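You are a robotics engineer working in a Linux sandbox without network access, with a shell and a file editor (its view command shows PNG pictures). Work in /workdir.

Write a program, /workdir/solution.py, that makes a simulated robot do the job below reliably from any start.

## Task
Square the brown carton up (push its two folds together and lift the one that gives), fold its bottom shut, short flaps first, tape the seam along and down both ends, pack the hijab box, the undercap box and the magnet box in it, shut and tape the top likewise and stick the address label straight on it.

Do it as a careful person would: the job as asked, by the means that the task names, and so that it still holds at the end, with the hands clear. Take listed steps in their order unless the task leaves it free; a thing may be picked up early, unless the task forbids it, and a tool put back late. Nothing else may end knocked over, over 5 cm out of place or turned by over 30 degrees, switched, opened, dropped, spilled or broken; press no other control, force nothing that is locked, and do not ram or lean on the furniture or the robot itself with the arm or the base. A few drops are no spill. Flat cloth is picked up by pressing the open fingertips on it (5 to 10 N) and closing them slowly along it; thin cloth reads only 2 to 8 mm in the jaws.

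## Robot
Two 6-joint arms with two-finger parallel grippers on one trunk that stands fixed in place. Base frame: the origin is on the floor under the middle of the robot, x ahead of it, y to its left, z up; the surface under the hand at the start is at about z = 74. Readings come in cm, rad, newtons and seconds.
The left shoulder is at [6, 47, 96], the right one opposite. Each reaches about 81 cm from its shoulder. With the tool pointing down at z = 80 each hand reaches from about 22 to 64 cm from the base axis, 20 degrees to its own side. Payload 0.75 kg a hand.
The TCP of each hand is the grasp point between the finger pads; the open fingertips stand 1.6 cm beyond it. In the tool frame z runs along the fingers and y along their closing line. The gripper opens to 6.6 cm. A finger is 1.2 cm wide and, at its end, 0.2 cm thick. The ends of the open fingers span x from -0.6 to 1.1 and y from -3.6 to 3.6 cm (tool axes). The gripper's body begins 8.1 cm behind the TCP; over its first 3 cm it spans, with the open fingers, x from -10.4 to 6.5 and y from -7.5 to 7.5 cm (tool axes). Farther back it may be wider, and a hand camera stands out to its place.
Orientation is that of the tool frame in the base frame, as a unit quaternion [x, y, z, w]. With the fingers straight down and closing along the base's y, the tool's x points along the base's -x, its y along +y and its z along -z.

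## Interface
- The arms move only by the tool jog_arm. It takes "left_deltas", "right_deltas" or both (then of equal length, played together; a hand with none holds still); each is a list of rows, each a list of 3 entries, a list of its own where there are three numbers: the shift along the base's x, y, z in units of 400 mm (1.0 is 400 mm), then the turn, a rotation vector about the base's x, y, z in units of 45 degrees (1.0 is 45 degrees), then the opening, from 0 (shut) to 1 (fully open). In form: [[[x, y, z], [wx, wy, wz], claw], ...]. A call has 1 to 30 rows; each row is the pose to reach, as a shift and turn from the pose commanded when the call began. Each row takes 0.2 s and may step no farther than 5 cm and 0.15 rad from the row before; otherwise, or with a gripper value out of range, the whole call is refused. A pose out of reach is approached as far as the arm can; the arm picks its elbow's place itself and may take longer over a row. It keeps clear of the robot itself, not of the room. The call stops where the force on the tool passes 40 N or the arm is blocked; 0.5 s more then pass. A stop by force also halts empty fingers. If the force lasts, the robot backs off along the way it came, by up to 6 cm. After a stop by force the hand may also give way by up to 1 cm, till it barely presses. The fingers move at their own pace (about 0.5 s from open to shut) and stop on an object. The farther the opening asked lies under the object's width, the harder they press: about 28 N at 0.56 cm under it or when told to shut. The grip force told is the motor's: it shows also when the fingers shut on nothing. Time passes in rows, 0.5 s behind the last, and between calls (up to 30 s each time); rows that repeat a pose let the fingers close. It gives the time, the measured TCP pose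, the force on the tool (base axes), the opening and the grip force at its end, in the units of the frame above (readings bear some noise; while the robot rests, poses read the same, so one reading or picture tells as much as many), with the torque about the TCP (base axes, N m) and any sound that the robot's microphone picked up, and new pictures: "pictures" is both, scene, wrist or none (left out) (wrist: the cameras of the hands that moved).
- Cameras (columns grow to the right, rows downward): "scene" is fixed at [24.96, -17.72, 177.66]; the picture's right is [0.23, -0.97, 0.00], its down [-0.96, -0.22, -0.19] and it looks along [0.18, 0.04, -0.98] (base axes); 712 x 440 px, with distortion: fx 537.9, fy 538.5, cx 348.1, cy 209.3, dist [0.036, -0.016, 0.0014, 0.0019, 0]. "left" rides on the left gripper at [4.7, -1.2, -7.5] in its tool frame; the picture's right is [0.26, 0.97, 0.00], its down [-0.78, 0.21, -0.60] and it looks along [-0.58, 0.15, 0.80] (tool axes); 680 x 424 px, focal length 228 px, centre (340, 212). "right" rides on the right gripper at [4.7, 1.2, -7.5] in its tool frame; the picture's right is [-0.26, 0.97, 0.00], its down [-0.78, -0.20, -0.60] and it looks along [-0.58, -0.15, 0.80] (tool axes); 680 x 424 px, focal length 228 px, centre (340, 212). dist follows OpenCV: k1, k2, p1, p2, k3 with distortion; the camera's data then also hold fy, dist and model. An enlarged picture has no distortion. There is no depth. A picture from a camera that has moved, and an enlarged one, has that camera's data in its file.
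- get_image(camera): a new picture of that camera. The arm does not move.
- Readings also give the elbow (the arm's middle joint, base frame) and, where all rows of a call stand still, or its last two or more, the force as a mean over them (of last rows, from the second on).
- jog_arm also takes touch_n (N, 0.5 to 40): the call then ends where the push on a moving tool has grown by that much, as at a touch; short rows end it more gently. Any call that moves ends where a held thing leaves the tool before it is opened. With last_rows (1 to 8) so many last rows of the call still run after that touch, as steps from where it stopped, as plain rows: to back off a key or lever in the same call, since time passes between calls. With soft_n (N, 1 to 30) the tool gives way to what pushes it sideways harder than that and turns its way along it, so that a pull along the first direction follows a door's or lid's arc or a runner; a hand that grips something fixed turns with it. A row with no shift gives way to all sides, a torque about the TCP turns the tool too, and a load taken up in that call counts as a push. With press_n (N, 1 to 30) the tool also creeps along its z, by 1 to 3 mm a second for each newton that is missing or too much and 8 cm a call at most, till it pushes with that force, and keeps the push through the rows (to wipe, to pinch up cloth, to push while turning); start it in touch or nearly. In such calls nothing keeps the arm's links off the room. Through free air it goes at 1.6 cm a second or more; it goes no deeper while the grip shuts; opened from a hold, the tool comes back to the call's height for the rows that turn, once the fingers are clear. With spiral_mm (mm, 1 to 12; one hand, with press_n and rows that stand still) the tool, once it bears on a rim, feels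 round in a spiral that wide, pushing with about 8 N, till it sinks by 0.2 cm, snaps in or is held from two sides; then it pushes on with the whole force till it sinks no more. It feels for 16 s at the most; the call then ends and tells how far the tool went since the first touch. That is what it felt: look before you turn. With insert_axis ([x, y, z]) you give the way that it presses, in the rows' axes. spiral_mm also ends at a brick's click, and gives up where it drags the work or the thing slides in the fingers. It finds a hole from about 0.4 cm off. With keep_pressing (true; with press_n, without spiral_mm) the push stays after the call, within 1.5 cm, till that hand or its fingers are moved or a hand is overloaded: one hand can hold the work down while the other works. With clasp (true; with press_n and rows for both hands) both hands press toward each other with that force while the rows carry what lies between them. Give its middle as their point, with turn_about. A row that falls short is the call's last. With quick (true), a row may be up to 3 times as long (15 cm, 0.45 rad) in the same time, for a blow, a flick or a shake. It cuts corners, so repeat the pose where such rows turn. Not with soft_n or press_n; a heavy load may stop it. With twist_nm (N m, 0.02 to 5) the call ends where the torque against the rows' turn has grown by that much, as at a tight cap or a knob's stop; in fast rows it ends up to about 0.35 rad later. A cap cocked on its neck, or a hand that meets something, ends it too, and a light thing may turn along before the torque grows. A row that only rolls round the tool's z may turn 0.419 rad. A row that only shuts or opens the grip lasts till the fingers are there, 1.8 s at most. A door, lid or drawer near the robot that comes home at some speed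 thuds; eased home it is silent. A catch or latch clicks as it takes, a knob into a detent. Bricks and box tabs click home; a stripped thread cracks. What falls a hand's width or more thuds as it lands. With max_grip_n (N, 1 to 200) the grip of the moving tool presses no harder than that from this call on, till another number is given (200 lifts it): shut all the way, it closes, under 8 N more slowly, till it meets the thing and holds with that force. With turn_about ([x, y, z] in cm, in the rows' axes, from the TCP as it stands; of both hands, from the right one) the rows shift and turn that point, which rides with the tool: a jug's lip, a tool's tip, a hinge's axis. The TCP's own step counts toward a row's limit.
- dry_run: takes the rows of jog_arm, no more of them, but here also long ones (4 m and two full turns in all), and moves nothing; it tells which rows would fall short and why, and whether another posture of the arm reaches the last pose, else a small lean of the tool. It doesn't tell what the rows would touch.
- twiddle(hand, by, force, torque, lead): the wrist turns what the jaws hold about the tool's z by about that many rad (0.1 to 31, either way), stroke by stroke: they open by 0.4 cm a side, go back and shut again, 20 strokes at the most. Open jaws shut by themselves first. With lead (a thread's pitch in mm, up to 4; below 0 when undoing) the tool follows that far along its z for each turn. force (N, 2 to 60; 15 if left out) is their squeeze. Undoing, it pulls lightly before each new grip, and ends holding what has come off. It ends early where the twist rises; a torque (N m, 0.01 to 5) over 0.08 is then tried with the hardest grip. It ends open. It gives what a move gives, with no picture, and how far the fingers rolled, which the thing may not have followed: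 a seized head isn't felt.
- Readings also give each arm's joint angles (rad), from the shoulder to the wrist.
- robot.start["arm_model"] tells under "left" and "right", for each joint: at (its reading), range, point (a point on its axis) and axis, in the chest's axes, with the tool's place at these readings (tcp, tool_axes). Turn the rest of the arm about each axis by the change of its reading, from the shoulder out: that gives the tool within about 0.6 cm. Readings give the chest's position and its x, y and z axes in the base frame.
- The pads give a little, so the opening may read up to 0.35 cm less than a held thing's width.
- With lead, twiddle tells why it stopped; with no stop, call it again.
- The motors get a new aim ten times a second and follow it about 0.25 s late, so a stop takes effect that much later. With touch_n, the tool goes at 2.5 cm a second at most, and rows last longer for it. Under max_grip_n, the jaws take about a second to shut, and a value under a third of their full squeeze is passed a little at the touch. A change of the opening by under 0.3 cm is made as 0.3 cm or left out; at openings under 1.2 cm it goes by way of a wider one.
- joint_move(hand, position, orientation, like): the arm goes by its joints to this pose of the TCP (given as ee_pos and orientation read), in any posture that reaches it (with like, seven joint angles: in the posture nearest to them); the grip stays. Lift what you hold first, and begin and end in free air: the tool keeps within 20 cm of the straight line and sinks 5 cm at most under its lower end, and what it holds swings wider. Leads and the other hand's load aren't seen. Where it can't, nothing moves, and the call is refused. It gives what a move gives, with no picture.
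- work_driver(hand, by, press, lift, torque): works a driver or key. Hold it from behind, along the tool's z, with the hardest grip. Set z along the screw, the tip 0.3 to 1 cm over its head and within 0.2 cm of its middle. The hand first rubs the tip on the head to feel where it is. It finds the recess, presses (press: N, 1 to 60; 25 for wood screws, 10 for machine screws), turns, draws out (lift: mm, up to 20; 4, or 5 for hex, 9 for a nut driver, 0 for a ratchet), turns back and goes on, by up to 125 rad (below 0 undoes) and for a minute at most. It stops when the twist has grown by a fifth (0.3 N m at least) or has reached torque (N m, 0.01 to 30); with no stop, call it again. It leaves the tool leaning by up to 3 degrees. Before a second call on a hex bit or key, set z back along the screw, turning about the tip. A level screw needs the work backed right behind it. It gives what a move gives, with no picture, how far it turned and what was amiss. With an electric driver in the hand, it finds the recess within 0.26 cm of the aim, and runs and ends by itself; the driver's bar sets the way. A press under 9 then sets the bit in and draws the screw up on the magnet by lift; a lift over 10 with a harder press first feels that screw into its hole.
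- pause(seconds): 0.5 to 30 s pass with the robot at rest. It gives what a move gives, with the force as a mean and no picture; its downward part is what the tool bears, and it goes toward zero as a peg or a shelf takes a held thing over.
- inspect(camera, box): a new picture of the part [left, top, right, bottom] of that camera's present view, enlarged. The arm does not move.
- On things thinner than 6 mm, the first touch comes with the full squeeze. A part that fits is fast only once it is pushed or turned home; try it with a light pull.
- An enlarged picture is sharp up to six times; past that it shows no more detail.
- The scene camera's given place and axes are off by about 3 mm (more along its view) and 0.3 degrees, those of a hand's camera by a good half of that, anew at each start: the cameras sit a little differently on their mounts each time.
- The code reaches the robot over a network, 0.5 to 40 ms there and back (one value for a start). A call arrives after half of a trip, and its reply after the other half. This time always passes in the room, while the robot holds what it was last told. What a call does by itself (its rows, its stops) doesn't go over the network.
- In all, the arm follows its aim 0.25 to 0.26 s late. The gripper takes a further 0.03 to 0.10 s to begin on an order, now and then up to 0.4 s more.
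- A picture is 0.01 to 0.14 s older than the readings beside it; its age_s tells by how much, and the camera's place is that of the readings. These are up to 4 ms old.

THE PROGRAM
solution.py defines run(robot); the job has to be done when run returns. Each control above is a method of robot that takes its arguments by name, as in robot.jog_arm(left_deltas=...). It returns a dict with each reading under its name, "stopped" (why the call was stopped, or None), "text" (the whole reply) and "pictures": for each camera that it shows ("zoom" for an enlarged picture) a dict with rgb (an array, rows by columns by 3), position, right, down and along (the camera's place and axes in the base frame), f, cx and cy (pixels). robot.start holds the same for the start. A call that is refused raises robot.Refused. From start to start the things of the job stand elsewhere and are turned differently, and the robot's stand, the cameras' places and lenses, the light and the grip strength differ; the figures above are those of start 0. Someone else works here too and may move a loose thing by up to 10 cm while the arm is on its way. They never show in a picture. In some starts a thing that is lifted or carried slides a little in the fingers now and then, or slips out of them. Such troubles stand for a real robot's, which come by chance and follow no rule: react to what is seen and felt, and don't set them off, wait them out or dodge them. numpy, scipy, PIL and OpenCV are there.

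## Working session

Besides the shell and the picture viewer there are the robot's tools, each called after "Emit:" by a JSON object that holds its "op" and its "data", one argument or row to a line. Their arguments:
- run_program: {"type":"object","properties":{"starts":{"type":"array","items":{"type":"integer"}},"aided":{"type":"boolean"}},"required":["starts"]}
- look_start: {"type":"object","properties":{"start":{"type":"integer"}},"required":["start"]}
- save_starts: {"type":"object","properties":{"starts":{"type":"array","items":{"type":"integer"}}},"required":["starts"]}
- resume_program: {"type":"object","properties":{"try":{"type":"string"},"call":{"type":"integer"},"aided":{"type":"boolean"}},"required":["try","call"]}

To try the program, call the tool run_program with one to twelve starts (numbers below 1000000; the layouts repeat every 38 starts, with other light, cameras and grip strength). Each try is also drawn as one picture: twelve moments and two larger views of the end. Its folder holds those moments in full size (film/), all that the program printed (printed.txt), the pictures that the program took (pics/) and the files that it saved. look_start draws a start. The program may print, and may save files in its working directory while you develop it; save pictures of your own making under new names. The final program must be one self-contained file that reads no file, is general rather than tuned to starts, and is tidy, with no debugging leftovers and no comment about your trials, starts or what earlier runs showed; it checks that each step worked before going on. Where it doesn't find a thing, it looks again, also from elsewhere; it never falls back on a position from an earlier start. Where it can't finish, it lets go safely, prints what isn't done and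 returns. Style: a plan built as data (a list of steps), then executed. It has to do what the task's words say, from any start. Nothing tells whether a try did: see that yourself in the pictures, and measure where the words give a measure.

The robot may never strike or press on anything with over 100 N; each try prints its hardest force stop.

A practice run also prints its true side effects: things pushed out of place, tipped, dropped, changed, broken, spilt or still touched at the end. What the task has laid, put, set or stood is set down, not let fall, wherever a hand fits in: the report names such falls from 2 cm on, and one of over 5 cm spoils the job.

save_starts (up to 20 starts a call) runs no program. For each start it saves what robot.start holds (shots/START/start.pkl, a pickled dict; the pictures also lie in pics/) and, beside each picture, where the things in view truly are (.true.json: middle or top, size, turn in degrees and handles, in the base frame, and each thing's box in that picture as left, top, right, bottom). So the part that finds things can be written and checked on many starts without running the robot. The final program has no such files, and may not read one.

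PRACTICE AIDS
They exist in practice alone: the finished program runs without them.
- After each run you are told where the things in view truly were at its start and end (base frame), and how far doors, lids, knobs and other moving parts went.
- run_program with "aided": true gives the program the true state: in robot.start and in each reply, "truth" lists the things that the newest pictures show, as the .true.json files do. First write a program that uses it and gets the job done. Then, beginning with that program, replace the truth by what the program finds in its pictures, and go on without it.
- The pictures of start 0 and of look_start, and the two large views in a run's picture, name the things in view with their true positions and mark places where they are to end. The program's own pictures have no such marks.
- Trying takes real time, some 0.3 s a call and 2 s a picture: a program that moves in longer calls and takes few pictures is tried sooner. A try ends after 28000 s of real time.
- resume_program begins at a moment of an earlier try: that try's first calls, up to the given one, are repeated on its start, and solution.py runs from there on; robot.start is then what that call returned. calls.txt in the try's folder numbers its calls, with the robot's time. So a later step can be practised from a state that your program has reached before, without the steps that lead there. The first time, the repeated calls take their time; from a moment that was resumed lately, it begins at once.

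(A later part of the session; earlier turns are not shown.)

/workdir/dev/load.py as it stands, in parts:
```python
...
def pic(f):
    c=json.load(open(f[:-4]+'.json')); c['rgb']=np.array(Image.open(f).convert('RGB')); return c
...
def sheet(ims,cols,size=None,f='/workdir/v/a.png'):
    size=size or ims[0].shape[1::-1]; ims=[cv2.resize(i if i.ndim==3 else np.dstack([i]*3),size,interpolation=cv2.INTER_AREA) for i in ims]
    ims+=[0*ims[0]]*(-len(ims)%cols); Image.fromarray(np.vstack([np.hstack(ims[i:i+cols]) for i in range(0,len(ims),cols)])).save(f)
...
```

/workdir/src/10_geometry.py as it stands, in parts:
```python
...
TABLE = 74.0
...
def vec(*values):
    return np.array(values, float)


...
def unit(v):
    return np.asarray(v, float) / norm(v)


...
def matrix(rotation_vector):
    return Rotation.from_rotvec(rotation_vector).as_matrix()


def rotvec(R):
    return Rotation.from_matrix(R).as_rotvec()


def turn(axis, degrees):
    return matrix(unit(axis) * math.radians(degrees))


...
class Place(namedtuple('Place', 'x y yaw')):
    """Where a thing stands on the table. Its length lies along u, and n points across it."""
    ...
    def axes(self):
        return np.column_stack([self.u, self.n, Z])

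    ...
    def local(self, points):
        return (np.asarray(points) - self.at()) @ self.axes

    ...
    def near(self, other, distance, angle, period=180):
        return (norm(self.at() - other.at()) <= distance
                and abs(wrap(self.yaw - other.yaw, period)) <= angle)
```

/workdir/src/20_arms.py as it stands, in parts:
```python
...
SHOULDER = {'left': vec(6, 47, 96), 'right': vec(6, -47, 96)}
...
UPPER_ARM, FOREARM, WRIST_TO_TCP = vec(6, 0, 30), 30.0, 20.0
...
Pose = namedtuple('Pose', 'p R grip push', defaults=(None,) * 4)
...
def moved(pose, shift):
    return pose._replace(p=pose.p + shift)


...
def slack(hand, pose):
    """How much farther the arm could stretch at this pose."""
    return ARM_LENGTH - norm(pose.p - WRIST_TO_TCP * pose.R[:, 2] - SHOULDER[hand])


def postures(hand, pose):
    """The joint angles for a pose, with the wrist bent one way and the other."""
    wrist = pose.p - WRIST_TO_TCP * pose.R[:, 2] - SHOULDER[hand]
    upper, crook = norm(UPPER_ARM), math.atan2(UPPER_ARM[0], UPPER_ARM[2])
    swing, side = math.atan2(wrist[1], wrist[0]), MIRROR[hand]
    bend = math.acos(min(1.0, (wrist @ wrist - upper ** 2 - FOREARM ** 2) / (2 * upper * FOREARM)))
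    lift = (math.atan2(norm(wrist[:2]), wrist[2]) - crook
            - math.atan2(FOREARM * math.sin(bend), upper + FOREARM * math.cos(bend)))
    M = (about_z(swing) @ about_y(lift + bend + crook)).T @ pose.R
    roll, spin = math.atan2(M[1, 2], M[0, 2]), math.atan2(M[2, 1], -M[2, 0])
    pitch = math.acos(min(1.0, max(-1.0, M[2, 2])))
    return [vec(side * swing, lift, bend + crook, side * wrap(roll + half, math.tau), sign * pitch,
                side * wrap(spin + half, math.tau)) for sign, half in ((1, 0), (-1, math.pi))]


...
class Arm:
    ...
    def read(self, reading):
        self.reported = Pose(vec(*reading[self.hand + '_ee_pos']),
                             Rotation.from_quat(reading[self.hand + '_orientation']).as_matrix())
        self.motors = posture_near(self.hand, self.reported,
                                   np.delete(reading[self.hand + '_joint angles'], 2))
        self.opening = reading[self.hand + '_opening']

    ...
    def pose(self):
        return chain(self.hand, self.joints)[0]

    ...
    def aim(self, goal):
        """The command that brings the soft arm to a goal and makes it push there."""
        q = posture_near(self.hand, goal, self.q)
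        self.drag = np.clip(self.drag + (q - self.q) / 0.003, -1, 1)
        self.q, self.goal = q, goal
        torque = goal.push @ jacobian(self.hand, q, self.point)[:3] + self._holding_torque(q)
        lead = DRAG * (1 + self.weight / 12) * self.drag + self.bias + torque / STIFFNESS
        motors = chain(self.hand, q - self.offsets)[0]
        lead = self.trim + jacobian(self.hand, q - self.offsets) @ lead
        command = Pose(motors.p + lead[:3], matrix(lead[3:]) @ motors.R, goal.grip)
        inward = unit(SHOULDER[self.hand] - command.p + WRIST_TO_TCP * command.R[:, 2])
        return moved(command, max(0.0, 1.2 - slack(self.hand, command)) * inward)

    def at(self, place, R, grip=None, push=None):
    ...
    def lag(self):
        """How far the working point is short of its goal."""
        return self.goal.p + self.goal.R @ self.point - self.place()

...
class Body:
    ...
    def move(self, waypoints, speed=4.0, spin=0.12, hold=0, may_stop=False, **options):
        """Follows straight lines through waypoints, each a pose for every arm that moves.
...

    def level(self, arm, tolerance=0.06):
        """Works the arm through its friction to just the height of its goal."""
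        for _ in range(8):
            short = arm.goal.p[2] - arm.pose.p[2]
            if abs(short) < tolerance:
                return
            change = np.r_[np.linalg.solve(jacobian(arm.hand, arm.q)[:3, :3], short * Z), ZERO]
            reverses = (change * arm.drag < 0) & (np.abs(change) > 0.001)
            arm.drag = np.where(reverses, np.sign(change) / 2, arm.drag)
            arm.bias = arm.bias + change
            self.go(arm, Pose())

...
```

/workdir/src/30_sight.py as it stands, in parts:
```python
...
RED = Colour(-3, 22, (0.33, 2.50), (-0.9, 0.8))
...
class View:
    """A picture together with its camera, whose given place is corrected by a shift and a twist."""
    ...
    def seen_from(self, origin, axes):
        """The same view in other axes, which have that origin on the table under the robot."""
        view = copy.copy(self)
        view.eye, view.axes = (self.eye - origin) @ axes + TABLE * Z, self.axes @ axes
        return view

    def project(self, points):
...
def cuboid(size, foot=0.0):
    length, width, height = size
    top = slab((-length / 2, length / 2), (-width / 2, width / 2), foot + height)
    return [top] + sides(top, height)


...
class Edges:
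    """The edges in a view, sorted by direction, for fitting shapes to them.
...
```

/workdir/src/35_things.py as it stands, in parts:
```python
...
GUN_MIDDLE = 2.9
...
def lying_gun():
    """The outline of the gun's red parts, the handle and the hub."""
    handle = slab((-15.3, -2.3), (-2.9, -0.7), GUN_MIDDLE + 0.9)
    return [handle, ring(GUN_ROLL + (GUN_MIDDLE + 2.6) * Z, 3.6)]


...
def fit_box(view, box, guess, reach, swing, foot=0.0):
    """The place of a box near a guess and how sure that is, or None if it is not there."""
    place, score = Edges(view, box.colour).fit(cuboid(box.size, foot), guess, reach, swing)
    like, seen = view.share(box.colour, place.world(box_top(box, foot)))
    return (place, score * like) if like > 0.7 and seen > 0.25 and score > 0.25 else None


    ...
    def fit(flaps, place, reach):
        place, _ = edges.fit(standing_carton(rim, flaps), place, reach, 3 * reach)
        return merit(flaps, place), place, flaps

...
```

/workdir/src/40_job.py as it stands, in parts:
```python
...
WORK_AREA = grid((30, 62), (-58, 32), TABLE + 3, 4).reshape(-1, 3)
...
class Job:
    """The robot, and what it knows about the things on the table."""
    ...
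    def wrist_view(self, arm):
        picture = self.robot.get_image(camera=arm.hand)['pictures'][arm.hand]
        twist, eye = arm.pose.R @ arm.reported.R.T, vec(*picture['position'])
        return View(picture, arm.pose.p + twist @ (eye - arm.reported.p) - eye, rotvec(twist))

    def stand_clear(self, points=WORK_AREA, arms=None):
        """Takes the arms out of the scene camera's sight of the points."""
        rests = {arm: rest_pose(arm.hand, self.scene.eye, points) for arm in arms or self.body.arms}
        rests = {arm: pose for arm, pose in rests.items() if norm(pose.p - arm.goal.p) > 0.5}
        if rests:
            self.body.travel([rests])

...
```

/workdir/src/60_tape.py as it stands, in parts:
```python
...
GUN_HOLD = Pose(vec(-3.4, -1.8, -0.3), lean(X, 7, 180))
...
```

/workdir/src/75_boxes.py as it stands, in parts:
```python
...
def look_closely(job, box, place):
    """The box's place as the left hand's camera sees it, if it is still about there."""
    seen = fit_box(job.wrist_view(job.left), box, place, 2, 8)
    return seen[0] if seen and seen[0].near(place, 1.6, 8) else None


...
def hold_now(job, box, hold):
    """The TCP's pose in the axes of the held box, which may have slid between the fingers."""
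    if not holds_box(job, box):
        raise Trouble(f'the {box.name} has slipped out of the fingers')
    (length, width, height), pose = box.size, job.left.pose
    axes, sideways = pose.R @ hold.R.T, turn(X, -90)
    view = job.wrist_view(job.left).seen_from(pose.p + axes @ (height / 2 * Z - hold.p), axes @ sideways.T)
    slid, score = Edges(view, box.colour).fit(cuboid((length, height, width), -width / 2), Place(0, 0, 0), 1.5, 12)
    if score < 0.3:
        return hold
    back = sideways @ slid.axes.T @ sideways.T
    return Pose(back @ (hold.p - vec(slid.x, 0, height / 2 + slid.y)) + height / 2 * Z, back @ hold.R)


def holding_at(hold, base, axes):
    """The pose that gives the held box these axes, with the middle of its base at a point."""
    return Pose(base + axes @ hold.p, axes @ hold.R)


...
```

```bash
cd /workdir && python - <<'EOF'
import re
def sub(f,a,b,n=1):
    p=f'/workdir/src/{f}'; s=open(p).read(); assert s.count(a)>=1,(f,a); assert n==0 or s.count(a)==n,(f,a,s.count(a)); open(p,'w').write(s.replace(a,b))
# arms
sub('20_arms.py','''def postures(hand, pose):''','''def within_reach(hand, pose, spare):
    """The pose, drawn toward the shoulder if the arm could not stretch that much farther."""
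    inward = unit(SHOULDER[hand] - pose.p + WRIST_TO_TCP * pose.R[:, 2])
    return moved(pose, max(0.0, spare - slack(hand, pose)) * inward)


def postures(hand, pose):''')
sub('20_arms.py','''        command = Pose(motors.p + lead[:3], matrix(lead[3:]) @ motors.R, goal.grip)
        inward = unit(SHOULDER[self.hand] - command.p + WRIST_TO_TCP * command.R[:, 2])
        return moved(command, max(0.0, 1.2 - slack(self.hand, command)) * inward)
''','''        return within_reach(self.hand, Pose(motors.p + lead[:3], matrix(lead[3:]) @ motors.R, goal.grip), 2)
''')
sub('20_arms.py','''    def level(self, arm, tolerance=0.06):''','''    def touch_down(self, arms, depth, step):
        """Lowers the hands step by step, each until it bears on something."""
        for _ in range(round(depth / step)):
            free = [arm for arm in arms if arm.lag()[2] > -0.8 * step]
            if free:
                self.move([{arm: Pose(arm.goal.p - step * Z) for arm in free}])

    def level(self, arm, tolerance=0.06):''')
# in-hand sight
sub('40_job.py','''    def stand_clear(self, points=WORK_AREA, arms=None):''','''    def seen_hold(self, arm, hold, faces, colour, reach, swing):
        """The TCP's pose in the axes of a held thing that may have slid between the fingers, or None."""
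        upended = turn(X, 90)
        view = self.wrist_view(arm).seen_from(arm.pose.p, arm.pose.R @ hold.R.T @ upended)
        slid, score = Edges(view, colour).fit([(face - hold.p) @ upended for face in faces],
                                              Place(0, 0, 0), reach, swing)
        back = upended @ slid.axes.T @ upended.T
        return Pose(hold.p + upended @ slid.local(TABLE * Z), back @ hold.R) if score > 0.3 else None

    def stand_clear(self, points=WORK_AREA, arms=None):''')
s=open('/workdir/src/75_boxes.py').read()
a=s.index('    (length, width, height), pose = box.size, job.left.pose'); b=s.index('def holding_at')
s=s[:a]+'''    return job.seen_hold(job.left, hold, cuboid(box.size), box.colour, 1.5, 20) or hold


'''+s[b:]
s=s.replace('''    seen = fit_box(job.wrist_view(job.left), box, place, 2, 8)
    return seen[0] if seen and seen[0].near(place, 1.6, 8) else None''','''    seen = fit_box(job.wrist_view(job.left), box, place, 2, 18)
    return seen[0] if seen and seen[0].near(place, 1.6, 15) else None''')
open('/workdir/src/75_boxes.py','w').write(s)
EOF
cat > dev/t54.py <<'EOF'
from load import *
class A: pass
def test(f,faces=lying_gun(),col=RED):
    p=pic(f); v=View(p)
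    r,al=unit((-0.26,0.97,0)),unit((-0.58,-0.15,0.8)); C=np.array([r,np.cross(al,r),al]); R=v.axes.T@C; R=matrix(rotvec(R))
    arm=A(); arm.pose=Pose(v.eye-R@vec(4.7,1.2,-7.5),R)
    j=Job.__new__(Job); j.wrist_view=lambda a:v
    hold=moved(GUN_HOLD,GUN_MIDDLE*Z)
    import time; t0=time.time()
    h=j.seen_hold(arm,hold,faces,col,4.5,45)
    if h is None: print(f[-30:],None); return v.rgb
    c=(GUN_MIDDLE*Z-h.p)@h.R; d=h.R[0]
    print(f[-30:],'origin in tool',c.round(1),'droop',round(math.degrees(math.atan2(d[2],d[0]))),f'{time.time()-t0:.1f}s')
    im=v.rgb.copy(); ax=R@h.R.T
    for face in faces:
        q=v.project(arm.pose.p+(face-h.p)@ax.T); cv2.polylines(im,[q.astype(np.int32)],True,(0,255,255),1)
    return im
fs=[f for r,lo in(('104',205),('105',214),('106',205)) for f in sorted(glob.glob(f'/workdir/runs/{r}*/pics/*right.png')) if int(f.split('/')[-1][:3])>lo]
fs=fs[:2]+fs[6:]
sheet([test(f) for f in fs],3,(453,283))
EOF
cd dev && python t54.py
```

```text
/104_start4/pics/209_right.png origin in tool [ 2.6 -1.8  2.8] droop 8 1.1s
/104_start4/pics/212_right.png origin in tool [ 1.1 -1.8  3.6] droop 43 1.1s
/104_start4/pics/228_right.png origin in tool [ 1.1 -1.8  3.6] droop 43 0.9s
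/104_start4/pics/231_right.png None
/104_start4/pics/235_right.png origin in tool [ 1.7 -1.8  3.5] droop 27 0.7s
/104_start4/pics/238_right.png None
/105_start4/pics/216_right.png None
/105_start4/pics/219_right.png origin in tool [ 3.5 -1.8 -0.3] droop 10 0.8s
/105_start4/pics/222_right.png origin in tool [ 3.5 -1.8 -0.4] droop 10 0.8s
/106_start4/pics/211_right.png origin in tool [ 3.4 -1.8 -0.5] droop 9 1.0s
```

View /workdir/v/a.png

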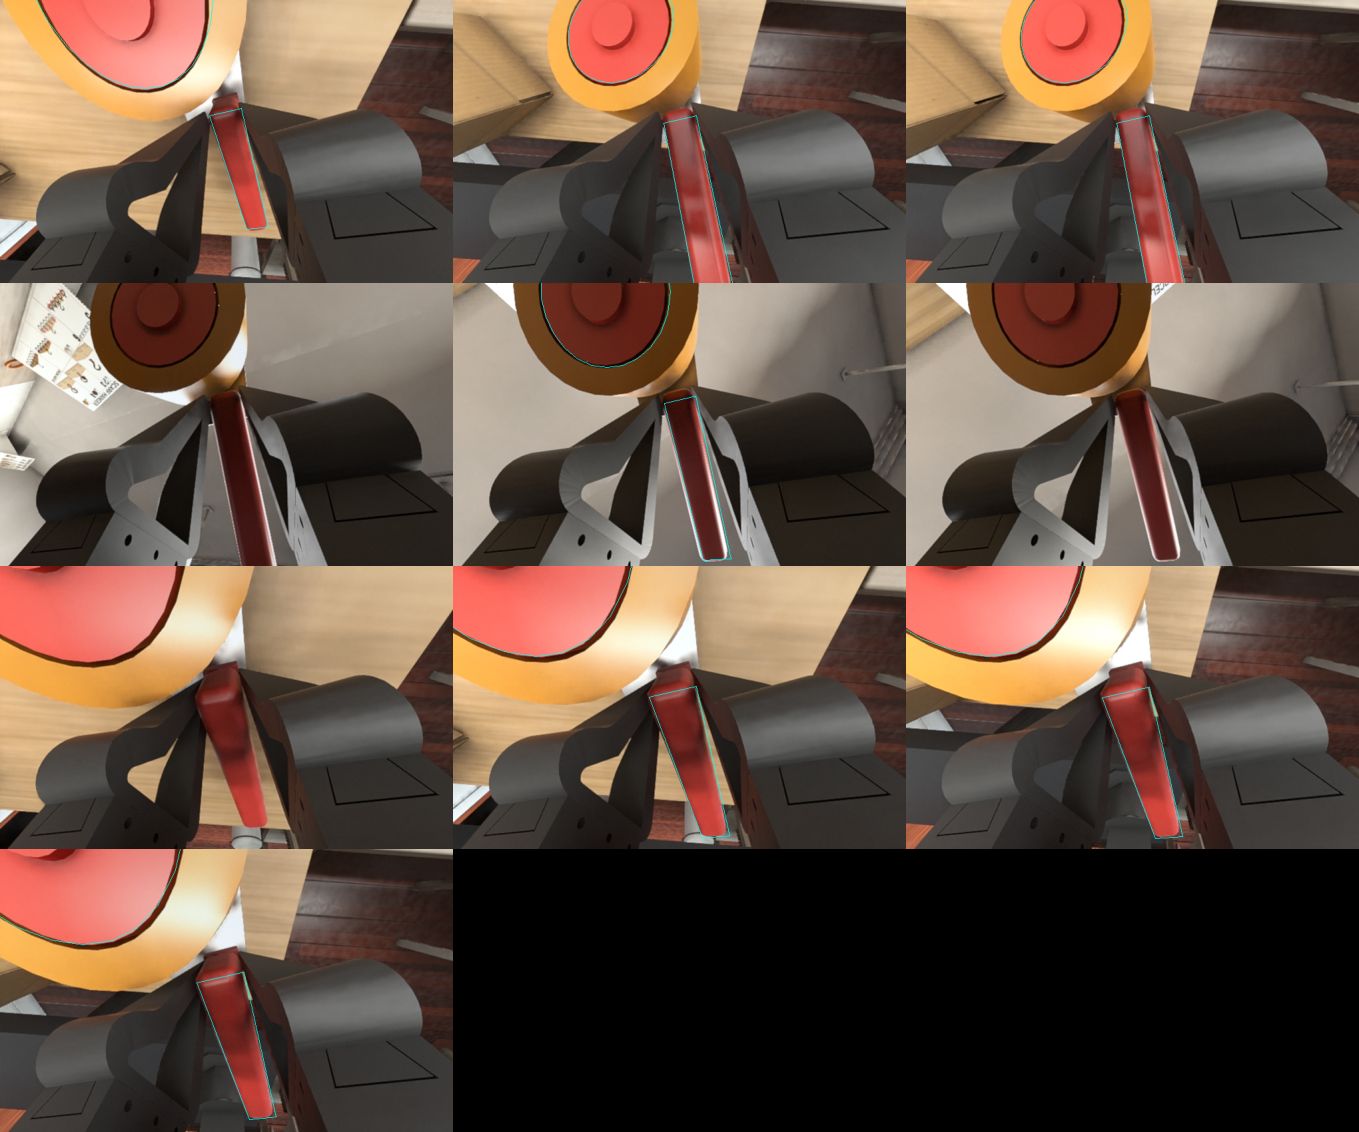

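```bash
cd /workdir && wc -l src/*.py && cat src/10_geometry.py src/20_arms.py
```

```text
   118 src/10_geometry.py
   453 src/20_arms.py
   255 src/30_sight.py
   164 src/35_things.py
   292 src/40_job.py
   435 src/50_carton.py
   238 src/60_tape.py
   148 src/70_parking.py
   167 src/75_boxes.py
   125 src/80_label.py
    74 src/90_plan.py
  2469 total
"""Makes up a carton, packs three boxes in it, tapes it shut and labels it.

The job is the list PLAN at the end of this file. Lengths are in cm, forces in newtons, and
angles in degrees except for joint angles. Everything is in the robot's base frame.
"""
import copy
import itertools
import math
from collections import namedtuple
from functools import partial

import cv2
import numpy as np
from scipy import ndimage, spatial
from scipy.spatial.transform import Rotation

# --------------------------------------------------------------------------------------------
# Geometry
# --------------------------------------------------------------------------------------------

X, Y, Z = np.eye(3)
ZERO = np.zeros(3)
TABLE = 74.0


class Trouble(Exception):
    """A step did not go as planned."""


def vec(*values):
    return np.array(values, float)


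def norm(v):
    return float(np.linalg.norm(v))


def unit(v):
    return np.asarray(v, float) / norm(v)


def sin_cos(degrees):
    return math.sin(math.radians(degrees)), math.cos(math.radians(degrees))


def heading(degrees):
    sin, cos = sin_cos(degrees)
    return vec(cos, sin, 0)


def bearing(v):
    return math.degrees(math.atan2(v[1], v[0]))


def wrap(angle, period=360):
    return (angle + period / 2) % period - period / 2


def matrix(rotation_vector):
    return Rotation.from_rotvec(rotation_vector).as_matrix()


def rotvec(R):
    return Rotation.from_matrix(R).as_rotvec()


def turn(axis, degrees):
    return matrix(unit(axis) * math.radians(degrees))


def lean(direction, tilt, roll=0):
    """Tool axes with the fingers tilted from straight down toward a level direction.

    Without roll the fingers close across that direction and the camera hangs below them.
    """
    sin, cos = sin_cos(tilt)
    z, y = sin * direction - cos * Z, np.cross(Z, direction)
    return np.column_stack([np.cross(y, z), y, z]) @ turn(Z, roll)


class Place(namedtuple('Place', 'x y yaw')):
    """Where a thing stands on the table. Its length lies along u, and n points across it."""

    @property
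    def u(self):
        return heading(self.yaw)

    @property
    def n(self):
        return heading(self.yaw + 90)

    @property
    def axes(self):
        return np.column_stack([self.u, self.n, Z])

    def at(self, along=0.0, across=0.0, up=0.0):
        return vec(self.x, self.y, TABLE) + self.axes @ (along, across, up)

    def world(self, points):
        return self.at() + np.asarray(points) @ self.axes.T

    def local(self, points):
        return (np.asarray(points) - self.at()) @ self.axes

    def shifted(self, along=0.0, across=0.0):
        return Place(*self.at(along, across)[:2], self.yaw)

    def both_ways(self):
        return [self, self._replace(yaw=wrap(self.yaw + 180))]

    def toward(self, other, share):
        return Place(*(a + (b - a) * share for a, b in zip(self, other)))

    def near(self, other, distance, angle, period=180):
        return (norm(self.at() - other.at()) <= distance
                and abs(wrap(self.yaw - other.yaw, period)) <= angle)


# --------------------------------------------------------------------------------------------
# The arms
# --------------------------------------------------------------------------------------------

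TIP = 1.6
OPENING = 6.6
SHOULDER = {'left': vec(6, 47, 96), 'right': vec(6, -47, 96)}
MIRROR = {'left': -1, 'right': 1}
UPPER_ARM, FOREARM, WRIST_TO_TCP = vec(6, 0, 30), 30.0, 20.0
ARM_LENGTH = norm(UPPER_ARM) + FOREARM
JOINT_LOW = vec(-3.05, -1.81, 0.035, -3.05, -1.83, -3.05)
JOINT_HIGH = vec(3.05, 1.22, 3.10, 3.05, 2.19, 3.05)
WRIST_BEND = 4
FOLDED = vec(0.1, -0.35, 2.0)
RAISED = vec(-0.35, 1.3)

# The joints are soft: their stiffness (N cm/rad), how far friction and gravity leave them behind
# their command (rad), and how uncertain the torques are that follow from this (N cm).
STIFFNESS = vec(6000, 26500, 22700, 1200, 4000, 1000)
DRAG = vec(2.2, 10, 6, 3.5, 4, 3) / 1000
SAG = vec(0.5, -6, -3.5, 0, 0, 0) / 1000
TORQUE_NOISE = vec(15, 250, 140, 6, 15, 5)

# A pose of the TCP, the opening (0 to 1) and the force to exert there. None keeps what was.
Pose = namedtuple('Pose', 'p R grip push', defaults=(None,) * 4)


def tip_at(point, R, grip=None, push=None):
    return Pose(point - TIP * R[:, 2], R, grip, push)


def moved(pose, shift):
    return pose._replace(p=pose.p + shift)


def about_z(angle):
    sin, cos = math.sin(angle), math.cos(angle)
    return np.array([[cos, -sin, 0], [sin, cos, 0], [0, 0, 1]])


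def about_y(angle):
    sin, cos = math.sin(angle), math.cos(angle)
    return np.array([[cos, 0, sin], [0, 1, 0], [-sin, 0, cos]])


def chain(hand, q):
    """The TCP's pose at these joint angles, with each joint's axis and a point on it."""
    side, shoulder = MIRROR[hand], SHOULDER[hand]
    base = about_z(side * q[0])
    elbow = shoulder + base @ about_y(q[1]) @ UPPER_ARM
    forearm = base @ about_y(q[1] + q[2])
    wrist = elbow + FOREARM * forearm[:, 2]
    rolled = forearm @ about_z(side * q[3])
    R = rolled @ about_y(q[4]) @ about_z(side * q[5])
    axes = [side * Z, base[:, 1], base[:, 1], side * forearm[:, 2], rolled[:, 1], side * R[:, 2]]
    points = [shoulder, shoulder, elbow, wrist, wrist, wrist]
    return Pose(wrist + WRIST_TO_TCP * R[:, 2], R), np.array(axes), np.array(points)


def jacobian(hand, q, point=ZERO):
    """How a point of the tool (tool axes) moves and turns with the joints."""
    pose, axes, points = chain(hand, q)
    return np.vstack([np.cross(axes, pose.p + pose.R @ point - points).T, axes.T])


def slack(hand, pose):
    """How much farther the arm could stretch at this pose."""
    return ARM_LENGTH - norm(pose.p - WRIST_TO_TCP * pose.R[:, 2] - SHOULDER[hand])


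def within_reach(hand, pose, spare):
    """The pose, drawn toward the shoulder if the arm could not stretch that much farther."""
    inward = unit(SHOULDER[hand] - pose.p + WRIST_TO_TCP * pose.R[:, 2])
    return moved(pose, max(0.0, spare - slack(hand, pose)) * inward)


def postures(hand, pose):
    """The joint angles for a pose, with the wrist bent one way and the other."""
    wrist = pose.p - WRIST_TO_TCP * pose.R[:, 2] - SHOULDER[hand]
    upper, crook = norm(UPPER_ARM), math.atan2(UPPER_ARM[0], UPPER_ARM[2])
    swing, side = math.atan2(wrist[1], wrist[0]), MIRROR[hand]
    bend = math.acos(min(1.0, (wrist @ wrist - upper ** 2 - FOREARM ** 2) / (2 * upper * FOREARM)))
    lift = (math.atan2(norm(wrist[:2]), wrist[2]) - crook
            - math.atan2(FOREARM * math.sin(bend), upper + FOREARM * math.cos(bend)))
    M = (about_z(swing) @ about_y(lift + bend + crook)).T @ pose.R
    roll, spin = math.atan2(M[1, 2], M[0, 2]), math.atan2(M[2, 1], -M[2, 0])
    pitch = math.acos(min(1.0, max(-1.0, M[2, 2])))
    return [vec(side * swing, lift, bend + crook, side * wrap(roll + half, math.tau), sign * pitch,
                side * wrap(spin + half, math.tau)) for sign, half in ((1, 0), (-1, math.pi))]


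def posture_near(hand, pose, near):
    options = postures(hand, pose)
    for q in options:
        q[3::2] = near[3::2] + wrap(q[3::2] - near[3::2], math.tau)
    return min(options, key=lambda q: np.abs(q - near).sum())


def blend(a, b, share):
    R = matrix(share * rotvec(b.R @ a.R.T)) @ a.R
    push = None if a.push is None or b.push is None else a.push + share * (b.push - a.push)
    return Pose(a.p + share * (b.p - a.p), R, b.grip, push)


def steps_between(a, b, length, angle):
    return max(1, math.ceil(max(norm(b.p - a.p) / length, norm(rotvec(b.R @ a.R.T)) / angle) - 1e-6))


def best_posture(hand, path):
    """The posture to begin a path in, and how easily the arm follows it (over 0 if it can)."""
    poses = [path[0]]
    for a, b in zip(path, path[1:]):
        count = steps_between(a, b, 6, 0.2)
        poses += [blend(a, b, (i + 1) / count) for i in range(count)]
    reach = (min(slack(hand, pose) for pose in poses) - 3.5) / 10
    options = []
    for first in postures(hand, path[0]):
        Q = np.array(list(itertools.accumulate(poses, lambda q, pose: posture_near(hand, pose, q),
                                               initial=first)))
        margin = min((Q - JOINT_LOW).min(), (JOINT_HIGH - Q).min(),
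                     (Q[:, WRIST_BEND] * np.sign(first[WRIST_BEND])).min() - 0.1) - 0.08
        options.append((min(margin, 0.4) - 0.04 * np.abs(Q[:, 3]).mean(), margin, first))
    _, margin, first = max(options, key=lambda option: option[0])
    return first, min(reach, margin)


class Arm:
    """One arm: where it is meant to be, what it is told, and where it is."""

    def __init__(self, hand, reading):
        self.hand, self.offsets = hand, np.zeros(6)
        self.empty()
        self.read(reading)
        self.restart(min(1.0, self.opening / OPENING))

    def empty(self):
        self.carry(TIP * Z, 0.0, ZERO, np.zeros((0, 3)))

    def carry(self, point, weight, centre, extent):
        """Notes the held thing: where it works, its weight and centre, and its outer points."""
        self.point, self.weight, self.centre, self.extent = point, weight, centre, extent

    def read(self, reading):
        self.reported = Pose(vec(*reading[self.hand + '_ee_pos']),
                             Rotation.from_quat(reading[self.hand + '_orientation']).as_matrix())
        self.motors = posture_near(self.hand, self.reported,
                                   np.delete(reading[self.hand + '_joint angles'], 2))
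        self.opening = reading[self.hand + '_opening']

    @property
    def joints(self):
        return self.motors + self.offsets

    @property
    def pose(self):
        return chain(self.hand, self.joints)[0]

    def restart(self, grip):
        """Takes the measured pose as the commanded one, as the robot does after a stop."""
        self.told, self.goal = self.reported, self.pose._replace(grip=grip, push=ZERO)
        self.q, self.drag, self.bias, self.trim = self.joints, np.zeros(6), SAG, np.zeros(6)

    def _holding_torque(self, q):
        return self.weight * jacobian(self.hand, q, self.centre)[2]

    def aim(self, goal):
        """The command that brings the soft arm to a goal and makes it push there."""
        q = posture_near(self.hand, goal, self.q)
        self.drag = np.clip(self.drag + (q - self.q) / 0.003, -1, 1)
        self.q, self.goal = q, goal
        torque = goal.push @ jacobian(self.hand, q, self.point)[:3] + self._holding_torque(q)
        lead = DRAG * (1 + self.weight / 12) * self.drag + self.bias + torque / STIFFNESS
        motors = chain(self.hand, q - self.offsets)[0]
        lead = self.trim + jacobian(self.hand, q - self.offsets) @ lead
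        return within_reach(self.hand, Pose(motors.p + lead[:3], matrix(lead[3:]) @ motors.R, goal.grip), 2)

    def at(self, place, R, grip=None, push=None):
        """The pose that puts the working point at a place."""
        return Pose(place - R @ self.point, R, grip, push)

    def place(self):
        """Where the working point is."""
        return self.pose.p + self.pose.R @ self.point

    def lag(self):
        """How far the working point is short of its goal."""
        return self.goal.p + self.goal.R @ self.point - self.place()

    def correct(self):
        """Takes up what the arm falls short by in free air."""
        shift = np.clip(self.goal.p - self.pose.p, -1.5, 1.5)
        twist = np.clip(rotvec(self.goal.R @ self.pose.R.T), -0.06, 0.06)
        self.trim = self.trim + 0.8 * np.r_[shift, twist]

    def nudge(self, shift):
        self.trim = self.trim + np.r_[shift, ZERO]

    def force(self, free=None):
        """The force on the working point, from how far the joints yield.

        free is a direction in which the force is known to be small.
        """
        q, told = self.joints, posture_near(self.hand, self.told, self.motors)
        yielded = self.motors - told + SAG + DRAG * self.drag
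        torque = (STIFFNESS * yielded + self._holding_torque(q)) / TORQUE_NOISE
        lever = jacobian(self.hand, q, self.point)[:3].T / TORQUE_NOISE[:, None]
        if free is not None:
            lever, torque = np.vstack([lever, free / 1.5]), np.r_[torque, 0]
        return np.linalg.lstsq(lever, torque, rcond=None)[0]

    def give(self, direction):
        """How far the working point yields to one newton."""
        lever = direction @ jacobian(self.hand, self.q, self.point)[:3]
        return float((lever ** 2 / STIFFNESS).sum())


def hand_points(grip):
    """Points on the outside of a hand (tool axes): fingers, rail, camera, bracket and wrist."""
    half = grip * OPENING / 2
    points = [(x * (0.6 + 0.34 * back), y * min(half + 0.2 + 0.5 * back, 6.5), TIP - back)
              for back in (0, 1.2, 2.5, 4, 6.5) for x in (-1, 0, 1) for y in (-1, 1)]
    points += [(x, y, z) for x in (-2, 2) for y in (-7.5, -4, 0, 4, 7.5) for z in (-8.1, -11.1)]
    points += [(x, y, z) for x in (-10.4, -7) for y in (-2.2, 2.2) for z in (-8.1, -12)]
    points += [(6.5, y, z) for y in (-2.5, 0, 2.5) for z in (-6.8, -9.5)]
    points += [(x, y, z) for x in (-3.5, 3.5) for y in (-3.5, 3.5) for z in (-15, -19, -23)]
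    return np.array(points, float)


def outer_points(pose, extent=np.zeros((0, 3))):
    return pose.p + np.vstack([hand_points(pose.grip), extent]) @ pose.R.T


def sweep(hand, start, end, lift):
    """Poses along a straight line of the joints, with the arm raised in between."""
    shares = np.linspace(0, 1, 8 + math.ceil(np.abs(end - start).sum() / 0.02))[:, None]
    line = start + shares * (end - start)
    line[:, 1:3] += lift * np.clip(5 * np.minimum(shares, 1 - shares), 0, 1) * (RAISED - line[:, 1:3])
    poses = [chain(hand, q)[0] for q in line]
    kept = poses[:1]
    for pose, following in zip(poses[1:], poses[2:]):
        if steps_between(kept[-1], following, 4.4, 0.135) > 1:
            kept.append(pose)
    return kept[1:] + poses[-1:]


class Body:
    """Both arms, moved together."""

    def __init__(self, robot, room):
        self.robot, self.room = robot, room
        self.left, self.right = self.arms = Arm('left', robot.start), Arm('right', robot.start)
        self.heard = ''

    def _take(self, reading):
        self.heard += ''.join(line for line in reading['text'].splitlines() if line.startswith('heard'))
        for arm in self.arms:
            arm.read(reading)

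    def _jog(self, commands, options):
        rows = {arm.hand + '_deltas': [[((c.p - arm.told.p) / 40).tolist(),
                                        (rotvec(c.R @ arm.told.R.T) / (math.pi / 4)).tolist(),
                                        float(np.clip(c.grip, 0, 1))] for c in path]
                for arm, path in commands.items()}
        reading = self.robot.jog_arm(**rows, **options)
        self._take(reading)
        for arm, path in commands.items():
            arm.told = path[-1]
        if reading['stopped'] or 'out of reach' in reading['text']:
            for arm in self.arms if reading['stopped'] else commands:
                arm.restart(arm.goal.grip)
            return reading['stopped'] or 'a pose was out of reach'
        return None

    def move(self, waypoints, speed=4.0, spin=0.12, hold=0, may_stop=False, **options):
        """Follows straight lines through waypoints, each a pose for every arm that moves.

        speed and spin are cm and rad to a row. Tells whether the arms got to the end.
        """
        arms = list(waypoints[0])
        last, goals = {arm: arm.goal for arm in arms}, []
        for waypoint in waypoints:
            full = {arm: Pose(*(old if new is None else new
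                                for old, new in zip(last[arm], waypoint[arm]))) for arm in arms}
            count = max(max(steps_between(last[arm], full[arm], speed, spin),
                            math.ceil(norm(full[arm].push - last[arm].push) / 2.5)) for arm in arms)
            goals += [{arm: blend(last[arm], full[arm], (i + 1) / count) for arm in arms}
                      for i in range(count)]
            last = full
        goals += [last] * hold
        self.heard = ''
        while goals:
            commands = {arm: [arm.told] for arm in arms}
            while goals and len(commands[arms[0]]) < 26 and all(
                    norm(rotvec(goals[0][arm].R @ arm.told.R.T)) < 2.7 for arm in arms):
                aims = {arm: arm.aim(goal) for arm, goal in goals.pop(0).items()}
                count = max(steps_between(commands[arm][-1], aims[arm], 4.9, 0.148) for arm in arms)
                for arm, path in commands.items():
                    path += [blend(path[-1], aims[arm], (i + 1) / count) for i in range(count)]
            why = self._jog({arm: path[1:] for arm, path in commands.items()}, options)
            if why and may_stop:
                return False
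            if why:
                raise Trouble(f'the arm stopped ({why})')
        return True

    def go(self, arm, *poses, **options):
        return self.move([{arm: pose} for pose in poses], **options)

    def shift(self, arm, by, **options):
        return self.go(arm, Pose(arm.goal.p + by), **options)

    def wait(self, seconds):
        self._take(self.robot.pause(seconds=seconds))

    def settle(self, *arms, times=1):
        """Brings arms that are in free air onto their goals."""
        for _ in range(times):
            for arm in arms:
                arm.correct()
            self.move([{arm: Pose() for arm in arms}])
        for arm in arms:
            arm.correct()

    def touch_down(self, arms, depth, step):
        """Lowers the hands step by step, each until it bears on something."""
        for _ in range(round(depth / step)):
            free = [arm for arm in arms if arm.lag()[2] > -0.8 * step]
            if free:
                self.move([{arm: Pose(arm.goal.p - step * Z) for arm in free}])

    def level(self, arm, tolerance=0.06):
        """Works the arm through its friction to just the height of its goal."""
        for _ in range(8):
            short = arm.goal.p[2] - arm.pose.p[2]
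            if abs(short) < tolerance:
                return
            change = np.r_[np.linalg.solve(jacobian(arm.hand, arm.q)[:3, :3], short * Z), ZERO]
            reverses = (change * arm.drag < 0) & (np.abs(change) > 0.001)
            arm.drag = np.where(reverses, np.sign(change) / 2, arm.drag)
            arm.bias = arm.bias + change
            self.go(arm, Pose())

    def flip_wrist(self, arm):
        """Bends a nearly straight wrist over to its other side, which jogging cannot do."""
        q = arm.q - arm.offsets
        q[WRIST_BEND] *= -1
        pose = chain(arm.hand, q)[0]
        reading = self.robot.joint_move(hand=arm.hand, position=pose.p.tolist(),
                                        orientation=Rotation.from_matrix(pose.R).as_quat().tolist(),
                                        like=np.insert(q, 2, 0).tolist())
        self._take(reading)
        arm.restart(arm.goal.grip)
        if reading['stopped']:
            raise Trouble(f"the arm stopped ({reading['stopped']})")
        arm.told = pose

    def _route(self, arm, end, grip):
        """The lowest sweep to a posture that keeps the hand and its load clear of the room."""
        def clearance(pose):
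            points = outer_points(pose._replace(grip=grip), arm.extent)
            return min(self.room.clearance(points), points[:, 2].min() - TABLE)

        wanted = min(3.0, 0.8 * clearance(arm.goal), 0.8 * clearance(chain(arm.hand, end)[0]))
        routes = []
        for lift in (0, 0.15, 0.3, 0.5, 0.8):
            poses = sweep(arm.hand, arm.q, end, lift)
            routes.append((min(wanted, *map(clearance, poses)), -lift, poses))
            if routes[-1][0] >= wanted:
                break
        return [pose._replace(grip=grip, push=ZERO) for pose in max(routes, key=lambda r: r[:2])[2]]

    def _sweep(self, ends, grips):
        routes = {arm: self._route(arm, end, grips[arm]) for arm, end in ends.items()}
        for arm in ends:
            arm.trim, arm.bias = np.zeros(6), SAG
        self.move([{arm: route[min(i, len(route) - 1)] for arm, route in routes.items()}
                   for i in range(max(map(len, routes.values())))], speed=4.5, spin=0.14)

    def travel(self, waypoints):
        """Swings the arms through free air to the first waypoint, in postures that suit them all."""
        ends, grips, folded = {}, {}, {}
        for arm, first in waypoints[0].items():
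            ends[arm], ease = best_posture(arm.hand, [waypoint[arm] for waypoint in waypoints])
            if ease < -0.2:
                raise Trouble(f'the {arm.hand} arm cannot reach that')
            grips[arm] = arm.goal.grip if first.grip is None else first.grip
            bend = arm.q[WRIST_BEND]
            if bend * ends[arm][WRIST_BEND] < 0:
                rolls = ends[arm] if bend > 0 else arm.q
                folded[arm] = np.r_[FOLDED, rolls[3], math.copysign(0.3, bend), rolls[5]]
        if folded:
            self._sweep(folded, grips)
        for arm in folded:
            self.flip_wrist(arm)
        self._sweep(ends, grips)
        for arm, end in ends.items():
            if np.abs(arm.joints - end).max() > 0.5:
                raise Trouble(f'the {arm.hand} arm took another posture')
            arm.correct()

    def reach(self, arm, *poses):
        self.travel([{arm: pose} for pose in poses])


Block = namedtuple('Block', 'place length width height')


def block_distance(block, points):
    local = block.place.local(points)
    beyond = np.stack([np.abs(local[..., 0]) - block.length / 2,
                       np.abs(local[..., 1]) - block.width / 2, local[..., 2] - block.height], -1)
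    return np.linalg.norm(np.maximum(beyond, 0), axis=-1) + np.minimum(beyond.max(axis=-1), 0)


class Room:
    """What stands in the hands' way: known things as blocks, and other clutter as maps."""

    CORNER, CELLS, CELL = vec(15, -85), (150, 300), 0.5
    LOW, TALL = 4.5, 30.0

    def __init__(self):
        self.blocks = {'platform': Block(Place(0, 0, 0), 42, 140, 10.5)}
        self.edge = 25.0
        self.clutter, self.free = {}, np.zeros(self.CELLS)

    def cells(self):
        index = np.moveaxis(np.indices(self.CELLS), 0, -1)
        return np.dstack([self.CORNER + self.CELL * index, np.full(self.CELLS, TABLE)])

    def chart(self, low, tall, free):
        """Takes the cells that hold low or tall clutter, and those that are free."""
        self.clutter = {height: self.CELL * ndimage.distance_transform_edt(~mask)
                        for height, mask in ((self.LOW, low), (self.TALL, tall)) if mask.any()}
        self.free = self.CELL * ndimage.distance_transform_edt(free)

    def _read(self, chart, points):
        index = np.moveaxis((points[..., :2] - self.CORNER) / self.CELL, -1, 0)
        return ndimage.map_coordinates(chart, index, order=1, mode='nearest')

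    def elbow_room(self, points):
        """How far points lie inside the free part of the table."""
        return self._read(self.free, points)

    def distances(self, points, without=()):
        """How far points are from everything on the table but the things named."""
        found = [np.hypot(self._read(chart, points), np.maximum(points[..., 2] - TABLE - height, 0))
                 for height, chart in self.clutter.items()]
        found += [block_distance(block, points) for name, block in self.blocks.items()
                  if name not in without]
        return np.min(found, axis=0)

    def clearance(self, points, without=()):
        return float(self.distances(points, without).min())
```

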